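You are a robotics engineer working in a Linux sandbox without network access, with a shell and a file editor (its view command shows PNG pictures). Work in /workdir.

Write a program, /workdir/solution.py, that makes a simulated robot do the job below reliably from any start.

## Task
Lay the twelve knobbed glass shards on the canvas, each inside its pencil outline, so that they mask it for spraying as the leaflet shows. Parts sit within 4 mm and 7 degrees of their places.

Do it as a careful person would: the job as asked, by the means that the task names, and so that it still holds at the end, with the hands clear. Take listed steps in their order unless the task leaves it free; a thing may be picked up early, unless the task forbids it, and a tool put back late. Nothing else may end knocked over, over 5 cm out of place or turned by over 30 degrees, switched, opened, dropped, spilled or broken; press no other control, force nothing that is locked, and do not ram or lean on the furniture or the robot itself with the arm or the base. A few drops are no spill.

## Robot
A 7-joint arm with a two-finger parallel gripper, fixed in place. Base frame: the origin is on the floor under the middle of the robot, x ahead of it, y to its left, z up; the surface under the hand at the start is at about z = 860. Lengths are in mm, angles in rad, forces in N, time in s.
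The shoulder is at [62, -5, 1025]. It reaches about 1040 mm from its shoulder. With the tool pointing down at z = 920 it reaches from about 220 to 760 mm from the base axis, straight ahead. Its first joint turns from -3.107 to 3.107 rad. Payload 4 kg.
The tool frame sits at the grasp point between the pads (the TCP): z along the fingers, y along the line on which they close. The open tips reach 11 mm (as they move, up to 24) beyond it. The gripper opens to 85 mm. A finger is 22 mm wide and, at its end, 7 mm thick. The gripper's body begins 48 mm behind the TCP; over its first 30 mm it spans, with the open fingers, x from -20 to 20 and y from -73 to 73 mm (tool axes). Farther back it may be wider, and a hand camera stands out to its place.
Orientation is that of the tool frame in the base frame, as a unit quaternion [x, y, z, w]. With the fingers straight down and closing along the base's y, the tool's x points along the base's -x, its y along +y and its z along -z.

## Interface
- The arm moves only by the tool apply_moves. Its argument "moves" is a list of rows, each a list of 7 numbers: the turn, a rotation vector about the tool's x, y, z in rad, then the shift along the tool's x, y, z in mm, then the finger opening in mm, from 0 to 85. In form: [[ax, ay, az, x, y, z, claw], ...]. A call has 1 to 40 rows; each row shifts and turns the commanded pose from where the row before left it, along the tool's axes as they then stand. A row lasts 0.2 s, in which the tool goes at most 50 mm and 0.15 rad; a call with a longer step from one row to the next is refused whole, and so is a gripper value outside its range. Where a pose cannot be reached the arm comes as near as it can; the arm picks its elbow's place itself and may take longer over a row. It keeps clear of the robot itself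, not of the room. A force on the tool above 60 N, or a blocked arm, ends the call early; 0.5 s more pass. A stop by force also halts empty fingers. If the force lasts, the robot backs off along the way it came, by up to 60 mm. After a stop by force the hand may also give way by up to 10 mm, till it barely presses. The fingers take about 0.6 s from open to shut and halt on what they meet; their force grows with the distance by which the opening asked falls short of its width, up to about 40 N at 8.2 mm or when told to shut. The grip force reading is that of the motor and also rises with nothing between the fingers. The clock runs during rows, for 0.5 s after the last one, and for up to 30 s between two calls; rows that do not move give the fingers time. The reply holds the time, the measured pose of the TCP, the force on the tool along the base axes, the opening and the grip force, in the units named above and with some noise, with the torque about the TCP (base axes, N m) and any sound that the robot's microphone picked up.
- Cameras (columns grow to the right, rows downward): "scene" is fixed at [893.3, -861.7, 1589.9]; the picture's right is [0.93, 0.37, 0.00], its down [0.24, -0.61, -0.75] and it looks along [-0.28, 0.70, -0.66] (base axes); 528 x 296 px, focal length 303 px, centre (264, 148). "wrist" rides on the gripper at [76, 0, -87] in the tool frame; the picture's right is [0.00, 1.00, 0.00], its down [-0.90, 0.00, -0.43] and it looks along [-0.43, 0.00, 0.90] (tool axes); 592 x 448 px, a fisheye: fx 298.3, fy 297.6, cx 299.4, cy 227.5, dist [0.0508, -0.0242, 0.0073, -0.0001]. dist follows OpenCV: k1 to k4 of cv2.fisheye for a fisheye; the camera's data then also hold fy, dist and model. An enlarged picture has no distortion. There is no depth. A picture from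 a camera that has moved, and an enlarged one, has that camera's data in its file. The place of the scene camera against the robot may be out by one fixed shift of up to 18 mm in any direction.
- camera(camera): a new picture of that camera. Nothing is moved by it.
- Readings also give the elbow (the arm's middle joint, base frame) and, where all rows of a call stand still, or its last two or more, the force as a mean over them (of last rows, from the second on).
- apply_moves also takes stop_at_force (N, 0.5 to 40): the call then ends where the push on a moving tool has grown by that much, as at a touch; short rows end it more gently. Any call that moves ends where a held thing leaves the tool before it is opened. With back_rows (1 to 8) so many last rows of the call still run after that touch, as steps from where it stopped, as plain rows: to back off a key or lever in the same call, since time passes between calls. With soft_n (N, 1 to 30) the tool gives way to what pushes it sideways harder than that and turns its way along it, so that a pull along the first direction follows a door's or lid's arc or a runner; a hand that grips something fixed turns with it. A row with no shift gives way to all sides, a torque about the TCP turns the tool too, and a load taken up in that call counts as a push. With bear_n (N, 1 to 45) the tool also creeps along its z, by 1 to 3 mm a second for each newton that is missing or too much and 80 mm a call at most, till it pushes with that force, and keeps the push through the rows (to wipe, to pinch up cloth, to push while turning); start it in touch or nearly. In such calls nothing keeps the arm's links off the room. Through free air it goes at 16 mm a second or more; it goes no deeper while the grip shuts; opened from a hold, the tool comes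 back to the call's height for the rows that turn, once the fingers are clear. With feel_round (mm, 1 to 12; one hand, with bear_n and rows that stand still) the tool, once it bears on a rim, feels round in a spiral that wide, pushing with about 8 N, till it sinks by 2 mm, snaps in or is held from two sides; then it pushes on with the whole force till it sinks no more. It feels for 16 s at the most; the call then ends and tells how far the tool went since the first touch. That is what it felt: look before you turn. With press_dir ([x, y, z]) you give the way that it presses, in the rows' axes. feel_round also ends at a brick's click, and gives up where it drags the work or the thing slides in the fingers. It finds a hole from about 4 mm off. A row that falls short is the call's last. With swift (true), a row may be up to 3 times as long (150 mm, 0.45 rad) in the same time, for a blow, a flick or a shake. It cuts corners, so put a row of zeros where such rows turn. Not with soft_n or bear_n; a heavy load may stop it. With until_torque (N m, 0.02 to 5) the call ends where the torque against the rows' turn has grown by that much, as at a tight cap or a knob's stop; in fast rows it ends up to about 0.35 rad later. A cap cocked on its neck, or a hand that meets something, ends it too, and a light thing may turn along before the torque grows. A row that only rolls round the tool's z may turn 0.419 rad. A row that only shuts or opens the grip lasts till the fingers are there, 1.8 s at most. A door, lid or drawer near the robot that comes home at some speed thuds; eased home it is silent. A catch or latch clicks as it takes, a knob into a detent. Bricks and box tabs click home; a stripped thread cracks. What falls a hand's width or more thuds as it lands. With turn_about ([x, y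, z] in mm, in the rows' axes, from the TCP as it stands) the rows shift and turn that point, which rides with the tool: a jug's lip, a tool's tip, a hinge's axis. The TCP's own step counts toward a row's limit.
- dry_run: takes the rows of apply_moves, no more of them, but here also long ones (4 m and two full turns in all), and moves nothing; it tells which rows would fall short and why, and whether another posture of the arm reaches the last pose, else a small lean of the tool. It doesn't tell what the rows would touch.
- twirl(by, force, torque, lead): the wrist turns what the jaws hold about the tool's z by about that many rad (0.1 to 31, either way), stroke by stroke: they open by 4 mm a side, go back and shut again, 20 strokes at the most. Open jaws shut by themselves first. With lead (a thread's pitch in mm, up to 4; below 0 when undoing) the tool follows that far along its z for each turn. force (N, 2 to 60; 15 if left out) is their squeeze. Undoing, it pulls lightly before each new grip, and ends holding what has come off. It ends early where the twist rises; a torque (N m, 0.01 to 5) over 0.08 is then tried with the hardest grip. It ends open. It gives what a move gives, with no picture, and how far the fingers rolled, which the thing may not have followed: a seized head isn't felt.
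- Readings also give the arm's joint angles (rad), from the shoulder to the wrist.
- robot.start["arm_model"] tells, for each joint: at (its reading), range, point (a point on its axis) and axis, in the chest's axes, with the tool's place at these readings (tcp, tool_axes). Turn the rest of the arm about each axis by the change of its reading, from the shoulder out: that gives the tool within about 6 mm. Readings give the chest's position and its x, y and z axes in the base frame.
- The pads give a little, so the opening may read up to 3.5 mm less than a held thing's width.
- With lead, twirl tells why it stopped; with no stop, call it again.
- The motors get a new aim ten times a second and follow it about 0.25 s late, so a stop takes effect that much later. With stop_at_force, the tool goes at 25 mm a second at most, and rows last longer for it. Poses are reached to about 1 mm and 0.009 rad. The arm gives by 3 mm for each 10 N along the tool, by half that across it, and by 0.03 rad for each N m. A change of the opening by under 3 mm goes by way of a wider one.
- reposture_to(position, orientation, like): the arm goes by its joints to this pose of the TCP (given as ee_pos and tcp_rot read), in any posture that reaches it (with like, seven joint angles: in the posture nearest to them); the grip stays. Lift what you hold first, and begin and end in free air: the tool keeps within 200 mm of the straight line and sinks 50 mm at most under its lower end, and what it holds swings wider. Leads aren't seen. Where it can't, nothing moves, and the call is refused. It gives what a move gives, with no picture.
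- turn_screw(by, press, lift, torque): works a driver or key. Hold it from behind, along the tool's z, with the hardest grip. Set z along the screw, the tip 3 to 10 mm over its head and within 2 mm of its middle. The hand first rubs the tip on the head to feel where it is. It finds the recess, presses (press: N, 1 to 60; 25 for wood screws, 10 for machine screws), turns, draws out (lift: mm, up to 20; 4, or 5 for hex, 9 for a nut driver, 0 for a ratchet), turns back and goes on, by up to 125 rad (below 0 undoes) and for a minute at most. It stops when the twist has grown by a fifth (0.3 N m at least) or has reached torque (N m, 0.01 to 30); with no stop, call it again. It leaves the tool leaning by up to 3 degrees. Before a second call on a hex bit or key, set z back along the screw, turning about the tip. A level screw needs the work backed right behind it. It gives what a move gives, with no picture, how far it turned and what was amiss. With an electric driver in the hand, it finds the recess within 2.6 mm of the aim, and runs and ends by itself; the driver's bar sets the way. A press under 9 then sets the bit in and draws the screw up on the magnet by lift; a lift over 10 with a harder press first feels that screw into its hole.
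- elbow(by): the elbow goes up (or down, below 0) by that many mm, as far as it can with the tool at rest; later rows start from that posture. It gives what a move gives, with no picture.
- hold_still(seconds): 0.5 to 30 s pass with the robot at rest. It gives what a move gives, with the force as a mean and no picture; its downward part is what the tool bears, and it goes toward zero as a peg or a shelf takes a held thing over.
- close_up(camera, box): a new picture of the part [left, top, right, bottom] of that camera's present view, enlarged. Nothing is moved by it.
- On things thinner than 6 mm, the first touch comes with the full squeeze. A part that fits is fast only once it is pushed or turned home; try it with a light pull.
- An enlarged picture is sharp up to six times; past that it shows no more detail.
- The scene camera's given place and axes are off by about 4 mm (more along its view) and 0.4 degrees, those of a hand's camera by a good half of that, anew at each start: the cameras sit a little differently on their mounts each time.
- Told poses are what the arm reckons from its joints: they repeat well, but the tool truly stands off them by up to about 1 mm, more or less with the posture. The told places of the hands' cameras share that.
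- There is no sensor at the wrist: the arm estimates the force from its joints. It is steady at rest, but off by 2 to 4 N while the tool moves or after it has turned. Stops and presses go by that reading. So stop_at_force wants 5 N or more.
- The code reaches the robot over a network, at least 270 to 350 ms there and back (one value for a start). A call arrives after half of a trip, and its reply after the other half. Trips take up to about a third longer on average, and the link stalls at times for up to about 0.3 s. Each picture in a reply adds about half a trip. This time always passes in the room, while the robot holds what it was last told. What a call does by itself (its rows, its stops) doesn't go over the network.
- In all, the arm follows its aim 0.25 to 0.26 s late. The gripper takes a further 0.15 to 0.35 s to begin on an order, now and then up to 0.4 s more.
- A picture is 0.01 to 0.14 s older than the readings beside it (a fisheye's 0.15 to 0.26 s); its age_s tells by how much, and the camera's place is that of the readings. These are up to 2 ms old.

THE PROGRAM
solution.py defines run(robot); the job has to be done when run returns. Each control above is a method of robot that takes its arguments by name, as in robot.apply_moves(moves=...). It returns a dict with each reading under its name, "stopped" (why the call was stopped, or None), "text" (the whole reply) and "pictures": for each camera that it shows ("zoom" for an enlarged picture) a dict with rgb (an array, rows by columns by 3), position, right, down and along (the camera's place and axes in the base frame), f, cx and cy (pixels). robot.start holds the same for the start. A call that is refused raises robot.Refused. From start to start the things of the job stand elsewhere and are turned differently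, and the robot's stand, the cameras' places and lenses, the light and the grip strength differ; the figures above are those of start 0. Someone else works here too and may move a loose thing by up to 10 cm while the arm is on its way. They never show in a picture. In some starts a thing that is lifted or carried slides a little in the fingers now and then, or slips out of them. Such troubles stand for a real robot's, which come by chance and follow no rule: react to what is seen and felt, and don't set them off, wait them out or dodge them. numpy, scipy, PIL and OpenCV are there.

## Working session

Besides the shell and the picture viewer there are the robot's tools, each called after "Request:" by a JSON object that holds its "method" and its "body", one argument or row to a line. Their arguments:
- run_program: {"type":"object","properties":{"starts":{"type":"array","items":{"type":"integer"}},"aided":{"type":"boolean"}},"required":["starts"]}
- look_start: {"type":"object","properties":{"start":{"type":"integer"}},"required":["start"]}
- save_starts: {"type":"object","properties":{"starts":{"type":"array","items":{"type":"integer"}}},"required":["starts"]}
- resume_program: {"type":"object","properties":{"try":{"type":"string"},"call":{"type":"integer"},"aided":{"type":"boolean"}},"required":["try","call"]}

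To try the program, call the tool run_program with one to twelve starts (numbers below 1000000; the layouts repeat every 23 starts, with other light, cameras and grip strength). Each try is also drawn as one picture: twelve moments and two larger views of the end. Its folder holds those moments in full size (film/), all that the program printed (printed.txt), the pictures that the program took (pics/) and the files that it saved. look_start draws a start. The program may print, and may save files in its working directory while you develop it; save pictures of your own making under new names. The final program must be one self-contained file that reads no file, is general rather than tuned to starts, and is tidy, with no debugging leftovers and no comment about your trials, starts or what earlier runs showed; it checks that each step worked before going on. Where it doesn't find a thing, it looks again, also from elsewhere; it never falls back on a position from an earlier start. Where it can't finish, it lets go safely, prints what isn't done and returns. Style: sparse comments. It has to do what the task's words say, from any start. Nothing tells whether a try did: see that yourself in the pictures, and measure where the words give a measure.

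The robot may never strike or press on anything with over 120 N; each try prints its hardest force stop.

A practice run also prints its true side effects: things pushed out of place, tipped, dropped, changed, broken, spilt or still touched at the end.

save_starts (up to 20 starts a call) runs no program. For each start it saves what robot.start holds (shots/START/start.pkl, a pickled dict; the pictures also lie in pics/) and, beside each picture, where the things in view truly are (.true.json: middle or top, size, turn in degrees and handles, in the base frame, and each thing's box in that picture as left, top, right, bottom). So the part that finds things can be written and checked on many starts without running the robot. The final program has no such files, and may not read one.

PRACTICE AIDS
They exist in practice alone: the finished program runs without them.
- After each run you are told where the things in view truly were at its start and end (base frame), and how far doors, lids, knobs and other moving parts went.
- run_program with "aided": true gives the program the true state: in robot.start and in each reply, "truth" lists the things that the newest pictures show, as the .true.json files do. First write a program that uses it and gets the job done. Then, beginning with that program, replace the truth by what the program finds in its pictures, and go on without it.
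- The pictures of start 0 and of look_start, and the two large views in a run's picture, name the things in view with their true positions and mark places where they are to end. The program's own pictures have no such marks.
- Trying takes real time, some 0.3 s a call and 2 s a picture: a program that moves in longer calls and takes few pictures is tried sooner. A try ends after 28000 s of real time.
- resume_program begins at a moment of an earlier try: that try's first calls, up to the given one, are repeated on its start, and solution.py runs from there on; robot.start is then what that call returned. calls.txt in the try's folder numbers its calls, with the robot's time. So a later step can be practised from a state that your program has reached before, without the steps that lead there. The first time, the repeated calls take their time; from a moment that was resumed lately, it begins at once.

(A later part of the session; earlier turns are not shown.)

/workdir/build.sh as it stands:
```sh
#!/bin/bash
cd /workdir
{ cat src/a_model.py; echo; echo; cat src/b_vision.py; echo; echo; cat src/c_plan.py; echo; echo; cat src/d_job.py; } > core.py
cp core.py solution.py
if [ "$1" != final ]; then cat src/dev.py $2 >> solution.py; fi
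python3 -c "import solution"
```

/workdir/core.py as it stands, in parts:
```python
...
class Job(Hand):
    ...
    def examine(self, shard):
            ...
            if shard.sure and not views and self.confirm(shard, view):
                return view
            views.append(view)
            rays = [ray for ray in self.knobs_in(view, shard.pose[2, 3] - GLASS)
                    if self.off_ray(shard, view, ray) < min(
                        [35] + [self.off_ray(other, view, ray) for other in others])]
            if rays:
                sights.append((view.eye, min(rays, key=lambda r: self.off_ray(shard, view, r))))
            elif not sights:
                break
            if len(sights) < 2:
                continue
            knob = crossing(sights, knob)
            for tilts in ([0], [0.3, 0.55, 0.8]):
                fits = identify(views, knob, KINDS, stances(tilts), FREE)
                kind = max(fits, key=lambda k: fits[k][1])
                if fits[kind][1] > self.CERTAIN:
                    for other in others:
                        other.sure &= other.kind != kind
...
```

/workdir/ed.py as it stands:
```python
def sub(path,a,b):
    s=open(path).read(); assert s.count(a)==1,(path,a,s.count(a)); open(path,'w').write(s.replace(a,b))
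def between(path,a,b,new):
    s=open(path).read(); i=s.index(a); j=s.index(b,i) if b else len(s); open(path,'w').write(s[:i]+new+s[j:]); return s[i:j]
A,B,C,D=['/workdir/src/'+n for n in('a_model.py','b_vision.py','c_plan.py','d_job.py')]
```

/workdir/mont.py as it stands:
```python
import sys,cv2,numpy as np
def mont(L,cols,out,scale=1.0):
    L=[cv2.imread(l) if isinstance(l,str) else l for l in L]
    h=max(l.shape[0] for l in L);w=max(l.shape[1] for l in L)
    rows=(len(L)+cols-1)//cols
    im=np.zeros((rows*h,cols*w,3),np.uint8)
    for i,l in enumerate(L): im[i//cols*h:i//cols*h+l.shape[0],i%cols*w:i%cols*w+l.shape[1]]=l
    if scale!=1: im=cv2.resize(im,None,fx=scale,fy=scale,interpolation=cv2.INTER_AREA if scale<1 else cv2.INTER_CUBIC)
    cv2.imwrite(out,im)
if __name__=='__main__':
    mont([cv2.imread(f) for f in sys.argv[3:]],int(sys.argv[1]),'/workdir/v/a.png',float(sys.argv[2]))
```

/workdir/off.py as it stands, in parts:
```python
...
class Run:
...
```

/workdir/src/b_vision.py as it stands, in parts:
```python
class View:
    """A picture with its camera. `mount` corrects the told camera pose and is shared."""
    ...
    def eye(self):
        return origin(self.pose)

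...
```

Request:
{"method": "save_starts", "body": {
  "starts": [140,141,142,143,144,145,146,147,148,149,150,151,152,153,154,155,156,157,158,159]
}}

```text
shots/140: start.pkl, pics/000_scene.true.json, pics/000_wrist.true.json
shots/141: start.pkl, pics/000_scene.true.json, pics/000_wrist.true.json
shots/142: start.pkl, pics/000_scene.true.json, pics/000_wrist.true.json
shots/143: start.pkl, pics/000_scene.true.json, pics/000_wrist.true.json
shots/144: start.pkl, pics/000_scene.true.json, pics/000_wrist.true.json
shots/145: start.pkl, pics/000_scene.true.json, pics/000_wrist.true.json
shots/146: start.pkl, pics/000_scene.true.json, pics/000_wrist.true.json
shots/147: start.pkl, pics/000_scene.true.json, pics/000_wrist.true.json
shots/148: start.pkl, pics/000_scene.true.json, pics/000_wrist.true.json
shots/149: start.pkl, pics/000_scene.true.json, pics/000_wrist.true.json
start 150: the simulator could not run this start; take another
shots/151: start.pkl, pics/000_scene.true.json, pics/000_wrist.true.json
shots/152: start.pkl, pics/000_scene.true.json, pics/000_wrist.true.json
shots/153: start.pkl, pics/000_scene.true.json, pics/000_wrist.true.json
shots/154: start.pkl, pics/000_scene.true.json, pics/000_wrist.true.json
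shots/155: start.pkl, pics/000_scene.true.json, pics/000_wrist.true.json
shots/156: start.pkl, pics/000_scene.true.json, pics/000_wrist.true.json
shots/157: start.pkl, pics/000_scene.true.json, pics/000_wrist.true.json
shots/158: start.pkl, pics/000_scene.true.json, pics/000_wrist.true.json
shots/159: start.pkl, pics/000_scene.true.json, pics/000_wrist.true.json
```

Request:
{"method": "save_starts", "body": {
  "starts": [160,161,162,163,164,165,166,167,168,169,170,171,172,173,174,175,176,177,178,179]
}}

```text
shots/160: start.pkl, pics/000_scene.true.json, pics/000_wrist.true.json
shots/161: start.pkl, pics/000_scene.true.json, pics/000_wrist.true.json
shots/162: start.pkl, pics/000_scene.true.json, pics/000_wrist.true.json
shots/163: start.pkl, pics/000_scene.true.json, pics/000_wrist.true.json
shots/164: start.pkl, pics/000_scene.true.json, pics/000_wrist.true.json
shots/165: start.pkl, pics/000_scene.true.json, pics/000_wrist.true.json
shots/166: start.pkl, pics/000_scene.true.json, pics/000_wrist.true.json
shots/167: start.pkl, pics/000_scene.true.json, pics/000_wrist.true.json
shots/168: start.pkl, pics/000_scene.true.json, pics/000_wrist.true.json
shots/169: start.pkl, pics/000_scene.true.json, pics/000_wrist.true.json
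shots/170: start.pkl, pics/000_scene.true.json, pics/000_wrist.true.json
shots/171: start.pkl, pics/000_scene.true.json, pics/000_wrist.true.json
shots/172: start.pkl, pics/000_scene.true.json, pics/000_wrist.true.json
shots/173: start.pkl, pics/000_scene.true.json, pics/000_wrist.true.json
shots/174: start.pkl, pics/000_scene.true.json, pics/000_wrist.true.json
shots/175: start.pkl, pics/000_scene.true.json, pics/000_wrist.true.json
shots/176: start.pkl, pics/000_scene.true.json, pics/000_wrist.true.json
shots/177: start.pkl, pics/000_scene.true.json, pics/000_wrist.true.json
shots/178: start.pkl, pics/000_scene.true.json, pics/000_wrist.true.json
shots/179: start.pkl, pics/000_scene.true.json, pics/000_wrist.true.json
```

Request:
{"method": "save_starts", "body": {
  "starts": [180,181,182,183,184,185,186,187,188,189,190,191,192,193,194,195,196,197,198,199]
}}

```text
shots/180: start.pkl, pics/000_scene.true.json, pics/000_wrist.true.json
shots/181: start.pkl, pics/000_scene.true.json, pics/000_wrist.true.json
shots/182: start.pkl, pics/000_scene.true.json, pics/000_wrist.true.json
shots/183: start.pkl, pics/000_scene.true.json, pics/000_wrist.true.json
shots/184: start.pkl, pics/000_scene.true.json, pics/000_wrist.true.json
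shots/185: start.pkl, pics/000_scene.true.json, pics/000_wrist.true.json
shots/186: start.pkl, pics/000_scene.true.json, pics/000_wrist.true.json
shots/187: start.pkl, pics/000_scene.true.json, pics/000_wrist.true.json
shots/188: start.pkl, pics/000_scene.true.json, pics/000_wrist.true.json
shots/189: start.pkl, pics/000_scene.true.json, pics/000_wrist.true.json
shots/190: start.pkl, pics/000_scene.true.json, pics/000_wrist.true.json
shots/191: start.pkl, pics/000_scene.true.json, pics/000_wrist.true.json
shots/192: start.pkl, pics/000_scene.true.json, pics/000_wrist.true.json
shots/193: start.pkl, pics/000_scene.true.json, pics/000_wrist.true.json
shots/194: start.pkl, pics/000_scene.true.json, pics/000_wrist.true.json
shots/195: start.pkl, pics/000_scene.true.json, pics/000_wrist.true.json
shots/196: start.pkl, pics/000_scene.true.json, pics/000_wrist.true.json
shots/197: start.pkl, pics/000_scene.true.json, pics/000_wrist.true.json
shots/198: start.pkl, pics/000_scene.true.json, pics/000_wrist.true.json
shots/199: start.pkl, pics/000_scene.true.json, pics/000_wrist.true.json
```

```bash
cd /workdir && cat > t14.py <<'E'
from off import *
import json
rows=[]
def stats(st):
    rgb=np.asarray(st['pictures']['wrist']['rgb'],np.float32)
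    sm=cv2.GaussianBlur(rgb,(0,0),1.1); red,green,blue=cv2.split(sm); grey=(red+green+blue)/3
    tint = (green - 0.65 * red - 0.35 * blue) / (grey + 8); warmth = (red - blue) / (grey + 8)
    neutral = (abs(tint) < 0.1) & (warmth < 0.45) & (grey > 35) & (grey < 240)
    g=rgb.mean(2); lap=abs(g-cv2.medianBlur(g,3))
    e1=np.hypot(cv2.Sobel(g,5,1,0),cv2.Sobel(g,5,0,1)); e2=np.hypot(cv2.Sobel(grey,5,1,0),cv2.Sobel(grey,5,0,1))
    return np.median(tint[neutral]),np.median(warmth[neutral]),np.median(grey),lap.mean(),np.percentile(e1,99.5)/np.percentile(e2,99.5),(warmth>.45).mean()
for d in glob.glob('shots/*'):
    if os.path.exists(d+'/start.pkl'): rows.append((int(d[6:]),*stats(pickle.load(open(d+'/start.pkl','rb')))))
ran=[(int(d.split('start')[1]),*stats(Run(os.path.basename(d)).start)) for d in glob.glob('runs/009*')+glob.glob('runs/010*')]
R=np.array(rows);Q=np.array(ran)
for j,n in enumerate(['tint','warm','grey','noise','sharp','woodshare'],1):
    o=R[:,j].argsort()
    print(n,'ran %.3f..%.3f'%(Q[:,j].min(),Q[:,j].max()),[(int(R[i,0]),round(float(R[i,j]),3)) for i in list(o[:4])+list(o[-4:])])
E
python3 t14.py
```

```text
tint ran -0.049..0.019 [(137, -0.067), (126, -0.062), (19, -0.053), (183, -0.047), (111, 0.019), (5, 0.02), (173, 0.021), (195, 0.03)]
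warm ran 0.023..0.247 [(195, -0.118), (196, -0.075), (173, -0.038), (180, 0.007), (148, 0.234), (153, 0.247), (126, 0.274), (182, 0.275)]
grey ran 83.568..173.070 [(3, 63.646), (173, 71.921), (0, 72.7), (134, 73.655), (145, 156.964), (141, 157.101), (129, 162.674), (144, 179.632)]
noise ran 0.385..2.371 [(180, 0.402), (19, 0.435), (168, 0.441), (159, 0.465), (199, 1.848), (177, 2.068), (148, 2.119), (120, 2.402)]
sharp ran 1.257..1.718 [(196, 1.235), (168, 1.275), (178, 1.283), (13, 1.283), (120, 1.668), (148, 1.668), (194, 1.691), (175, 1.725)]
woodshare ran 0.011..0.083 [(196, 0.004), (195, 0.005), (180, 0.005), (173, 0.007), (148, 0.079), (182, 0.081), (183, 0.098), (126, 0.107)]
```

```bash
cd /workdir && cat > t15.py <<'E'
from off import *
ims=[];ms=[]
for s in (195,196,173,137,126,182,144,120):
    st=pickle.load(open('shots/%d/start.pkl'%s,'rb')); v=View(st['pictures']['wrist'],np.eye(4),85)
    ims.append(np.clip(v.rgb,0,255).astype(np.uint8)[...,::-1]); ms.append((np.dstack([v.wood,v.green,v.knob])*255).astype(np.uint8))
mont(ims[:4]+ms[:4]+ims[4:]+ms[4:],4,'v/a.png',0.65)
E
python3 t15.py
```

```text
(no output)
```

View /workdir/v/a.png

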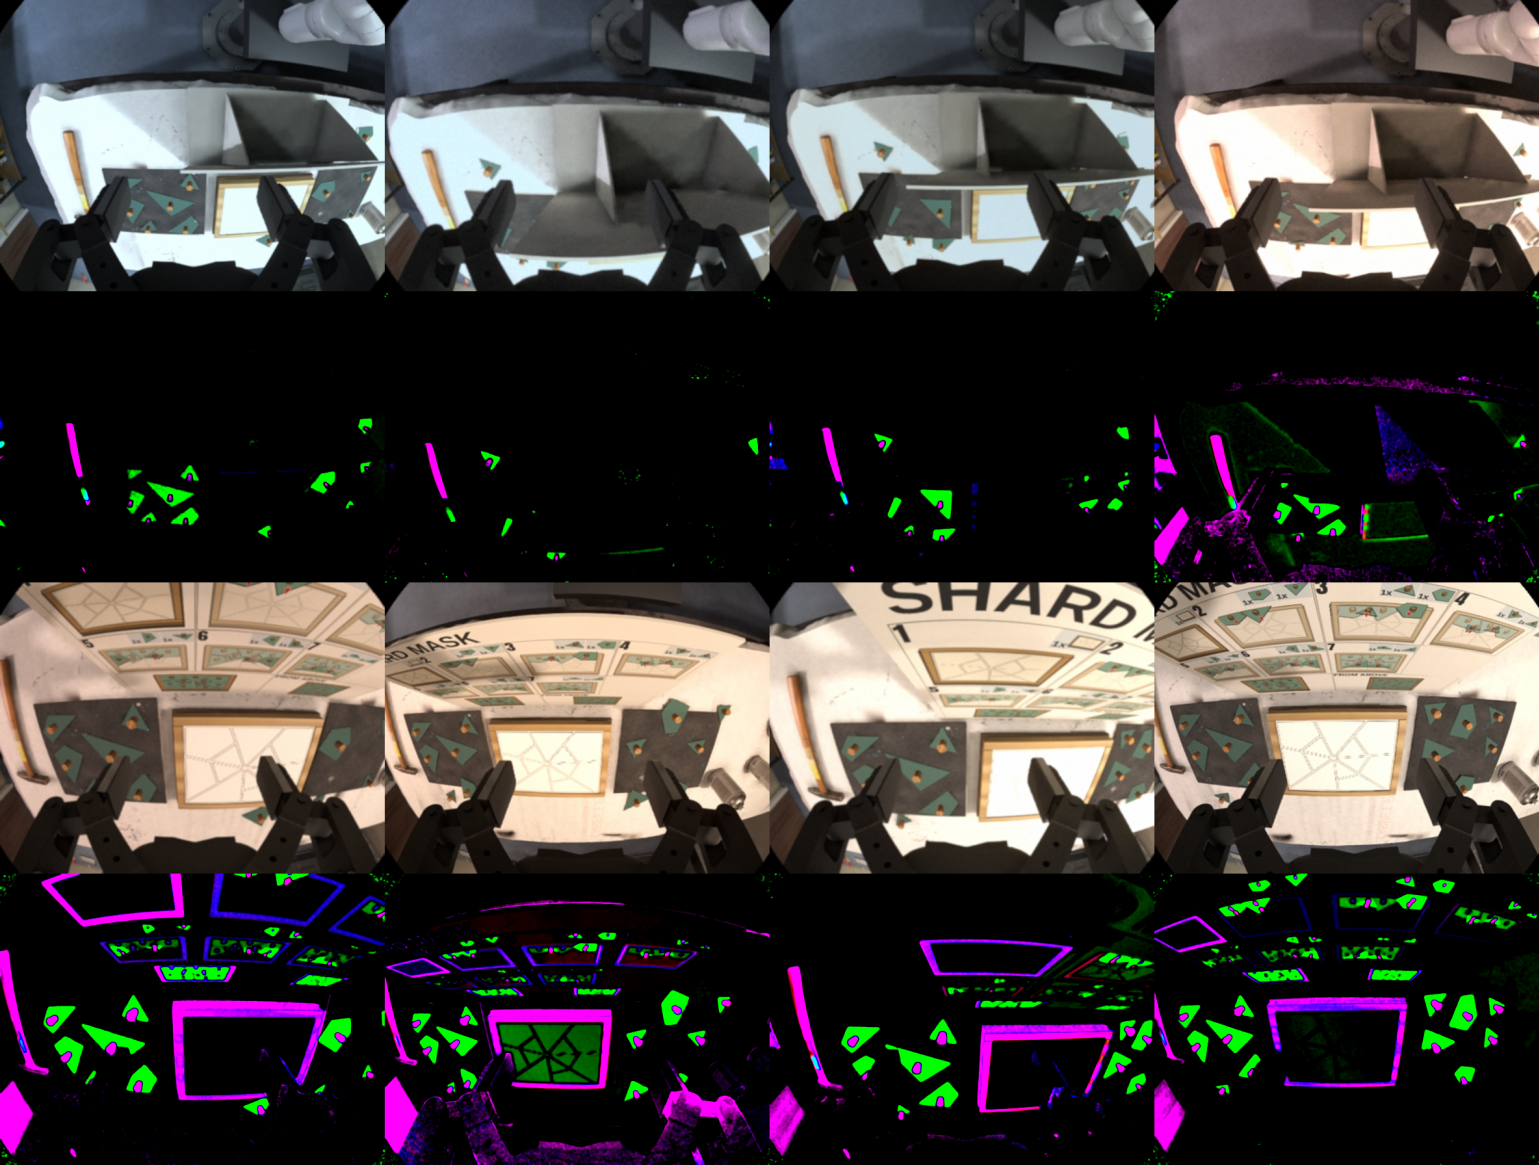

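```bash
cd /workdir && cat > e1.py <<'E'
from ed import *
sub(D,"""            elif not sights:
                break
""","""            elif len(views) > 1 and not sights:
                break
""")
E
python3 e1.py && ./build.sh dev
```

```text
(no output)
```

Request:
{"method": "run_program", "body": {
  "starts": [195,196,173,137,126,182,144,120]
}}

```text
start 195: the program ran to its end; ended at 97 s after 33 calls; force stops 0; side effects: none; picture: runs/017_start195/film.png
truly, at the start (base frame, mm): knobbed shard middle [524.0, -339.0, 878.0], turned 34.0 degrees; knobbed shard middle [576.0, -473.0, 878.0], turned 58.0 degrees; knobbed shard middle [653.0, -302.0, 878.0], turned 45.0 degrees; knobbed shard middle [476.0, -465.0, 878.0], turned 127.0 degrees; knobbed shard middle [656.0, -419.0, 878.0], turned 135.0 degrees; knobbed shard middle [479.0, -288.0, 878.0], turned 38.0 degrees; knobbed shard middle [519.0, 134.0, 878.0], turned -27.0 degrees; knobbed shard middle [341.0, 234.0, 872.0], turned 96.0 degrees; knobbed shard middle [748.0, -2.0, 872.0], turned 119.0 degrees; knobbed shard middle [484.0, 304.0, 878.0], turned -89.0 degrees; knobbed shard middle [706.0, 157.0, 875.0], turned -27.0 degrees; knobbed shard middle [653.0, 330.0, 878.0], turned 90.0 degrees; shard mask leaflet middle [330.0, -80.0, 993.0], turned 90.0 degrees
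truly, at the end (base frame, mm): knobbed shard middle [524.0, -339.0, 878.0], turned 34.0 degrees; knobbed shard middle [576.0, -473.0, 878.0], turned 58.0 degrees; knobbed shard middle [653.0, -302.0, 878.0], turned 45.0 degrees; knobbed shard middle [476.0, -465.0, 878.0], turned 127.0 degrees; knobbed shard middle [656.0, -419.0, 878.0], turned 135.0 degrees; knobbed shard middle [479.0, -288.0, 878.0], turned 38.0 degrees; knobbed shard middle [519.0, 134.0, 878.0], turned -27.0 degrees; knobbed shard middle [341.0, 234.0, 872.0], turned 96.0 degrees; knobbed shard middle [748.0, -2.0, 872.0], turned 119.0 degrees; knobbed shard middle [484.0, 304.0, 878.0], turned -89.0 degrees; knobbed shard middle [706.0, 157.0, 875.0], turned -27.0 degrees; knobbed shard middle [653.0, 330.0, 878.0], turned 90.0 degrees; shard mask leaflet middle [330.0, -80.0, 993.0], turned 90.0 degrees; penciled canvas middle [565.0, -80.0, 877.0], turned 90.0 degrees
truly, parts that move: spray nozzle slides from 0 (shut) to 3 (open) mm: -0 at the start, -0 to -0 on the way, -0 at the end
Stopping: the canvas and its leaflet were not found.
Not laid (numbered in the leaflet's order): [1, 2, 3, 4, 5, 6, 7, 8, 9, 10, 11, 12]

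start 196: the program ran to its end; ended at 110 s after 36 calls; force stops 0; side effects: none; picture: runs/017_start196/film.png
truly, at the start (base frame, mm): knobbed shard middle [565.0, -370.0, 878.0], turned 175.0 degrees; knobbed shard middle [576.0, -523.0, 878.0], turned 58.0 degrees; knobbed shard middle [707.0, -365.0, 876.0], turned -119.0 degrees; knobbed shard middle [476.0, -515.0, 878.0], turned 127.0 degrees; knobbed shard middle [693.0, -472.0, 877.0], turned -8.0 degrees; knobbed shard middle [364.0, -484.0, 872.0], turned -147.0 degrees; knobbed shard middle [643.0, 255.0, 878.0], turned 149.0 degrees; knobbed shard middle [355.0, 163.0, 872.0], turned 177.0 degrees; knobbed shard middle [597.0, 121.0, 878.0], turned -134.0 degrees; knobbed shard middle [525.0, 255.0, 878.0], turned 48.0 degrees; knobbed shard middle [468.0, 68.0, 878.0], turned 165.0 degrees; knobbed shard middle [464.0, 249.0, 878.0], turned 111.0 degrees; shard mask leaflet middle [330.0, -130.0, 993.0], turned 90.0 degrees; shard board middle [560.0, -435.0, 863.0], turned 90.0 degrees; penciled canvas middle [565.0, -130.0, 877.0], turned 90.0 degrees
truly, at the end (base frame, mm): knobbed shard middle [565.0, -370.0, 878.0], turned 175.0 degrees; knobbed shard middle [576.0, -523.0, 878.0], turned 58.0 degrees; knobbed shard middle [707.0, -365.0, 876.0], turned -119.0 degrees; knobbed shard middle [476.0, -515.0, 878.0], turned 127.0 degrees; knobbed shard middle [693.0, -472.0, 877.0], turned -8.0 degrees; knobbed shard middle [364.0, -484.0, 872.0], turned -147.0 degrees; knobbed shard middle [643.0, 255.0, 878.0], turned 149.0 degrees; knobbed shard middle [355.0, 163.0, 872.0], turned 177.0 degrees; knobbed shard middle [597.0, 121.0, 878.0], turned -134.0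 degrees; knobbed shard middle [525.0, 255.0, 878.0], turned 48.0 degrees; knobbed shard middle [468.0, 68.0, 878.0], turned 165.0 degrees; knobbed shard middle [464.0, 249.0, 878.0], turned 111.0 degrees; shard mask leaflet middle [330.0, -130.0, 993.0], turned 90.0 degrees; penciled canvas middle [565.0, -130.0, 877.0], turned 90.0 degrees
truly, parts that move: spray nozzle slides from 0 (shut) to 3 (open) mm: -0 at the start, -0 to -0 on the way, -0 at the end
Stopping: the canvas and its leaflet were not found.
Not laid (numbered in the leaflet's order): [1, 2, 3, 4, 5, 6, 7, 8, 9, 10, 11, 12]

start 173: the program ran to its end; ended at 898 s after 455 calls; force stops 0; side effects: none; picture: runs/017_start173/film.png
truly, at the start (base frame, mm): knobbed shard middle [565.0, -370.0, 878.0], turned 175.0 degrees; knobbed shard middle [576.0, -523.0, 878.0], turned 58.0 degrees; knobbed shard middle [707.0, -365.0, 876.0], turned -119.0 degrees; knobbed shard middle [476.0, -515.0, 878.0], turned 127.0 degrees; knobbed shard middle [693.0, -472.0, 877.0], turned -8.0 degrees; knobbed shard middle [364.0, -484.0, 872.0], turned -147.0 degrees; knobbed shard middle [643.0, 255.0, 878.0], turned 149.0 degrees; knobbed shard middle [355.0, 163.0, 872.0], turned 177.0 degrees; knobbed shard middle [597.0, 121.0, 878.0], turned -134.0 degrees; knobbed shard middle [525.0, 255.0, 878.0], turned 48.0 degrees; knobbed shard middle [468.0, 68.0, 878.0], turned 165.0 degrees; knobbed shard middle [464.0, 249.0, 878.0], turned 111.0 degrees; shard mask leaflet middle [330.0, -130.0, 993.0], turned 90.0 degrees
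truly, at the end (base frame, mm): knobbed shard middle [608.0, -190.0, 904.0], turned 89.0 degrees; knobbed shard middle [602.0, -48.0, 904.0], turned 90.0 degrees; knobbed shard middle [590.0, -216.0, 904.0], turned 90.0 degrees; knobbed shard middle [629.0, -78.0, 904.0], turned 89.0 degrees; knobbed shard middle [577.0, -99.0, 904.0], turned 91.0 degrees; knobbed shard middle [571.0, -171.0, 904.0], turned 89.0 degrees; knobbed shard middle [516.0, -55.0, 904.0], turned 90.0 degrees; knobbed shard middle [510.0, -205.0, 904.0], turned 90.0 degrees; knobbed shard middle [517.0, -123.0, 904.0], turned 89.0 degrees; knobbed shard middle [536.0, -102.0, 904.0], turned 90.0 degrees; knobbed shard middle [533.0, -172.0, 904.0], turned 90.0 degrees; knobbed shard middle [591.0, -113.0, 904.0], turned 90.0 degrees; penciled canvas middle [565.0, -130.0, 877.0], turned 90.0 degrees; shard mask leaflet middle [330.0, -130.0, 993.0], turned 90.0 degrees; shard board middle [560.0, 175.0, 863.0], turned 90.0 degrees; shard board middle [560.0, -435.0, 863.0], turned 90.0 degrees
truly, parts that move: spray nozzle slides from 0 (shut) to 3 (open) mm: -0 at the start, -0 to -0 on the way, -0 at the end
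Trying again: the shard is not where it was.
All twelve shards lie inside their outlines.

start 137: the program ran to its end; ended at 565 s after 301 calls; force stops 0; side effects: none; picture: runs/017_start137/film.png
truly, at the start (base frame, mm): knobbed shard middle [524.0, -389.0, 878.0], turned 34.0 degrees; knobbed shard middle [576.0, -523.0, 878.0], turned 58.0 degrees; knobbed shard middle [653.0, -352.0, 878.0], turned 45.0 degrees; knobbed shard middle [476.0, -515.0, 878.0], turned 127.0 degrees; knobbed shard middle [695.0, -472.0, 876.0], turned 111.0 degrees; knobbed shard middle [480.0, -338.0, 878.0], turned 38.0 degrees; knobbed shard middle [685.0, 248.0, 878.0], turned -178.0 degrees; knobbed shard middle [487.0, 162.0, 878.0], turned 167.0 degrees; knobbed shard middle [721.0, 91.0, 872.0], turned -107.0 degrees; knobbed shard middle [553.0, 297.0, 878.0], turned 165.0 degrees; knobbed shard middle [345.0, 202.0, 872.0], turned 110.0 degrees; knobbed shard middle [467.0, 314.0, 878.0], turned 153.0 degrees; shard mask leaflet middle [330.0, -130.0, 993.0], turned 90.0 degrees
truly, at the end (base frame, mm): knobbed shard middle [608.0, -190.0, 904.0], turned 90.0 degrees; knobbed shard middle [603.0, -48.0, 904.0], turned 90.0 degrees; knobbed shard middle [588.0, -217.0, 904.0], turned 90.0 degrees; knobbed shard middle [630.0, -79.0, 904.0], turned 90.0 degrees; knobbed shard middle [578.0, -99.0, 904.0], turned 90.0 degrees; knobbed shard middle [571.0, -171.0, 904.0], turned 89.0 degrees; knobbed shard middle [516.0, -53.0, 904.0], turned 90.0 degrees; knobbed shard middle [510.0, -205.0, 904.0], turned 89.0 degrees; knobbed shard middle [517.0, -122.0, 904.0], turned 90.0 degrees; knobbed shard middle [536.0, -101.0, 904.0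], turned 90.0 degrees; knobbed shard middle [535.0, -171.0, 904.0], turned 91.0 degrees; knobbed shard middle [590.0, -112.0, 904.0], turned 90.0 degrees; penciled canvas middle [565.0, -130.0, 877.0], turned 90.0 degrees; shard mask leaflet middle [330.0, -130.0, 993.0], turned 90.0 degrees; shard board middle [560.0, 175.0, 863.0], turned 90.0 degrees; shard board middle [560.0, -435.0, 863.0], turned 90.0 degrees
truly, parts that move: spray nozzle slides from 0 (shut) to 3 (open) mm: -0 at the start, -0 to -0 on the way, -0 at the end
All twelve shards lie inside their outlines.

start 126: the program ran to its end; ended at 598 s after 321 calls; force stops 0; side effects: none; picture: runs/017_start126/film.png
truly, at the start (base frame, mm): knobbed shard middle [524.0, -339.0, 878.0], turned 34.0 degrees; knobbed shard middle [576.0, -473.0, 878.0], turned 58.0 degrees; knobbed shard middle [653.0, -302.0, 878.0], turned 45.0 degrees; knobbed shard middle [476.0, -465.0, 878.0], turned 127.0 degrees; knobbed shard middle [656.0, -419.0, 878.0], turned 135.0 degrees; knobbed shard middle [479.0, -288.0, 878.0], turned 38.0 degrees; knobbed shard middle [519.0, 134.0, 878.0], turned -27.0 degrees; knobbed shard middle [341.0, 234.0, 872.0], turned 96.0 degrees; knobbed shard middle [748.0, -2.0, 872.0], turned 119.0 degrees; knobbed shard middle [484.0, 304.0, 878.0], turned -89.0 degrees; knobbed shard middle [706.0, 157.0, 875.0], turned -27.0 degrees; knobbed shard middle [653.0, 330.0, 878.0], turned 90.0 degrees; shard mask leaflet middle [330.0, -80.0, 993.0], turned 90.0 degrees; penciled canvas middle [565.0, -80.0, 877.0], turned 90.0 degrees; shard board middle [560.0, -385.0, 863.0], turned 90.0 degrees
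truly, at the end (base frame, mm): knobbed shard middle [609.0, -140.0, 904.0], turned 90.0 degrees; knobbed shard middle [603.0, 3.0, 904.0], turned 90.0 degrees; knobbed shard middle [590.0, -167.0, 904.0], turned 90.0 degrees; knobbed shard middle [630.0, -28.0, 904.0], turned 90.0 degrees; knobbed shard middle [578.0, -49.0, 904.0], turned 90.0 degrees; knobbed shard middle [571.0, -121.0, 904.0], turned 91.0 degrees; knobbed shard middle [516.0, -3.0, 904.0], turned 91.0 degrees; knobbed shard middle [511.0, -154.0, 904.0], turned 90.0 degrees; knobbed shard middle [518.0, -73.0, 904.0], turned 90.0 degrees; knobbed shard middle [536.0, -53.0, 904.0], turned 89.0 degrees; knobbed shard middle [535.0, -122.0, 904.0], turned 90.0 degrees; knobbed shard middle [591.0, -62.0, 904.0], turned 90.0 degrees; penciled canvas middle [565.0, -80.0, 877.0], turned 90.0 degrees; shard mask leaflet middle [330.0, -80.0, 993.0], turned 90.0 degrees; shard board middle [560.0, 225.0, 863.0], turned 90.0 degrees; shard board middle [560.0, -385.0, 863.0], turned 90.0 degrees
truly, parts that move: spray nozzle slides from 0 (shut) to 3 (open) mm: -0 at the start, -0 to -0 on the way, -0 at the end
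All twelve shards lie inside their outlines.

start 182: the program ran to its end; ended at 612 s after 315 calls; force stops 0; side effects: none; picture: runs/017_start182/film.png
truly, at the start (base frame, mm): knobbed shard middle [524.0, -390.0, 878.0], turned 34.0 degrees; knobbed shard middle [576.0, -523.0, 878.0], turned 58.0 degrees; knobbed shard middle [700.0, -401.0, 876.0], turned 72.0 degrees; knobbed shard middle [476.0, -515.0, 878.0], turned 126.0 degrees; knobbed shard middle [730.0, -499.0, 872.0], turned -20.0 degrees; knobbed shard middle [479.0, -338.0, 878.0], turned 38.0 degrees; knobbed shard middle [696.0, 237.0, 877.0], turned -122.0 degrees; knobbed shard middle [452.0, 155.0, 878.0], turned -18.0 degrees; knobbed shard middle [709.0, 95.0, 877.0], turned -57.0 degrees; knobbed shard middle [525.0, 255.0, 878.0], turned 48.0 degrees; knobbed shard middle [532.0, 72.0, 878.0], turned 172.0 degrees; knobbed shard middle [434.0, 314.0, 878.0], turned 1.0 degrees; shard mask leaflet middle [330.0, -130.0, 993.0], turned 90.0 degrees; penciled canvas middle [565.0, -130.0, 877.0], turned 90.0 degrees; shard board middle [560.0, 175.0, 863.0], turned 90.0 degrees
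truly, at the end (base frame, mm): knobbed shard middle [608.0, -191.0, 904.0], turned 90.0 degrees; knobbed shard middle [604.0, -48.0, 904.0], turned 89.0 degrees; knobbed shard middle [589.0, -217.0, 904.0], turned 91.0 degrees; knobbed shard middle [630.0, -78.0, 904.0], turned 90.0 degrees; knobbed shard middle [579.0, -99.0, 904.0], turned 89.0 degrees; knobbed shard middle [571.0, -170.0, 904.0], turned 90.0 degrees; knobbed shard middle [517.0, -54.0, 904.0], turned 90.0 degrees; knobbed shard middle [510.0, -204.0, 904.0], turned 90.0 degrees; knobbed shard middle [518.0, -123.0, 904.0], turned 91.0 degrees; knobbed shard middle [536.0, -102.0, 904.0], turned 90.0 degrees; knobbed shard middle [535.0, -170.0, 904.0], turned 89.0 degrees; knobbed shard middle [591.0, -111.0, 904.0], turned 89.0 degrees; penciled canvas middle [565.0, -130.0, 877.0], turned 90.0 degrees; shard mask leaflet middle [330.0, -130.0, 993.0], turned 90.0 degrees; shard board middle [560.0, 175.0, 863.0], turned 90.0 degrees; shard board middle [560.0, -435.0, 863.0], turned 90.0 degrees
truly, parts that move: spray nozzle slides from 0 (shut) to 3 (open) mm: -0 at the start, -0 to -0 on the way, -0 at the end
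All twelve shards lie inside their outlines.

start 144: the program ran to its end; ended at 544 s after 301 calls; force stops 0; side effects: none; picture: runs/017_start144/film.png
truly, at the start (base frame, mm): knobbed shard middle [524.0, -389.0, 878.0], turned 34.0 degrees; knobbed shard middle [576.0, -523.0, 878.0], turned 58.0 degrees; knobbed shard middle [653.0, -352.0, 878.0], turned 45.0 degrees; knobbed shard middle [476.0, -515.0, 878.0], turned 127.0 degrees; knobbed shard middle [719.0, -458.0, 873.0], turned 157.0 degrees; knobbed shard middle [480.0, -338.0, 878.0], turned 38.0 degrees; knobbed shard middle [661.0, 242.0, 878.0], turned -78.0 degrees; knobbed shard middle [487.0, 162.0, 878.0], turned 167.0 degrees; knobbed shard middle [584.0, 92.0, 878.0], turned 68.0 degrees; knobbed shard middle [532.0, 304.0, 878.0], turned 68.0 degrees; knobbed shard middle [468.0, 68.0, 878.0], turned 165.0 degrees; knobbed shard middle [424.0, 242.0, 876.0], turned -176.0 degrees; shard mask leaflet middle [330.0, -130.0, 993.0], turned 90.0 degrees; shard board middle [560.0, -435.0, 863.0], turned 90.0 degrees; penciled canvas middle [565.0, -130.0, 877.0], turned 90.0 degrees
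truly, at the end (base frame, mm): knobbed shard middle [609.0, -190.0, 904.0], turned 90.0 degrees; knobbed shard middle [602.0, -48.0, 904.0], turned 90.0 degrees; knobbed shard middle [588.0, -217.0, 904.0], turned 90.0 degrees; knobbed shard middle [629.0, -77.0, 904.0], turned 91.0 degrees; knobbed shard middle [579.0, -99.0, 904.0], turned 90.0 degrees; knobbed shard middle [572.0, -171.0, 904.0], turned 89.0 degrees; knobbed shard middle [517.0, -55.0, 904.0], turned 90.0 degrees; knobbed shard middle [510.0, -205.0, 904.0], turned 90.0 degrees; knobbed shard middle [519.0, -122.0, 904.0], turned 90.0 degrees; knobbed shard middle [535.0, -102.0, 904.0], turned 89.0 degrees; knobbed shard middle [534.0, -171.0, 904.0], turned 90.0 degrees; knobbed shard middle [591.0, -111.0, 904.0], turned 89.0 degrees; penciled canvas middle [565.0, -130.0, 877.0], turned 90.0 degrees; shard mask leaflet middle [330.0, -130.0, 993.0], turned 90.0 degrees; shard board middle [560.0, 175.0, 863.0], turned 90.0 degrees; shard board middle [560.0, -435.0, 863.0], turned 90.0 degrees
truly, parts that move: spray nozzle slides from 0 (shut) to 3 (open) mm: -0 at the start, -0 to -0 on the way, -0 at the end
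All twelve shards lie inside their outlines.

start 120: the program ran to its end; ended at 608 s after 321 calls; force stops 0; side effects: none; picture: runs/017_start120/film.png
truly, at the start (base frame, mm): knobbed shard middle [524.0, -389.0, 878.0], turned 34.0 degrees; knobbed shard middle [576.0, -523.0, 878.0], turned 58.0 degrees; knobbed shard middle [653.0, -352.0, 878.0], turned 45.0 degrees; knobbed shard middle [476.0, -515.0, 878.0], turned 127.0 degrees; knobbed shard middle [743.0, -497.0, 872.0], turned 101.0 degrees; knobbed shard middle [480.0, -338.0, 878.0], turned 38.0 degrees; knobbed shard middle [687.0, 218.0, 878.0], turned -108.0 degrees; knobbed shard middle [487.0, 162.0, 878.0], turned 167.0 degrees; knobbed shard middle [584.0, 92.0, 878.0], turned 68.0 degrees; knobbed shard middle [554.0, 264.0, 878.0], turned 11.0 degrees; knobbed shard middle [468.0, 68.0, 878.0], turned 165.0 degrees; knobbed shard middle [464.0, 249.0, 878.0], turned 111.0 degrees; shard mask leaflet middle [330.0, -130.0, 993.0], turned 90.0 degrees; penciled canvas middle [565.0, -130.0, 877.0], turned 90.0 degrees; shard board middle [560.0, 175.0, 863.0], turned 90.0 degrees
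truly, at the end (base frame, mm): knobbed shard middle [610.0, -189.0, 904.0], turned 90.0 degrees; knobbed shard middle [602.0, -48.0, 904.0], turned 90.0 degrees; knobbed shard middle [591.0, -217.0, 904.0], turned 90.0 degrees; knobbed shard middle [629.0, -77.0, 904.0], turned 92.0 degrees; knobbed shard middle [578.0, -98.0, 904.0], turned 91.0 degrees; knobbed shard middle [573.0, -171.0, 904.0], turned 90.0 degrees; knobbed shard middle [516.0, -54.0, 904.0], turned 89.0 degrees; knobbed shard middle [511.0, -205.0, 904.0], turned 90.0 degrees; knobbed shard middle [518.0, -123.0, 904.0], turned 90.0 degrees; knobbed shard middle [536.0, -101.0, 904.0], turned 92.0 degrees; knobbed shard middle [536.0, -171.0, 904.0], turned 91.0 degrees; knobbed shard middle [592.0, -111.0, 904.0], turned 90.0 degrees; penciled canvas middle [565.0, -130.0, 877.0], turned 90.0 degrees; shard mask leaflet middle [330.0, -130.0, 993.0], turned 90.0 degrees; shard board middle [560.0, 175.0, 863.0], turned 90.0 degrees; shard board middle [560.0, -435.0, 863.0], turned 90.0 degrees
truly, parts that move: spray nozzle slides from 0 (shut) to 3 (open) mm: -0 at the start, -0 to -0 on the way, -0 at the end
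Trying again: the shard is not where it was.
All twelve shards lie inside their outlines.
```

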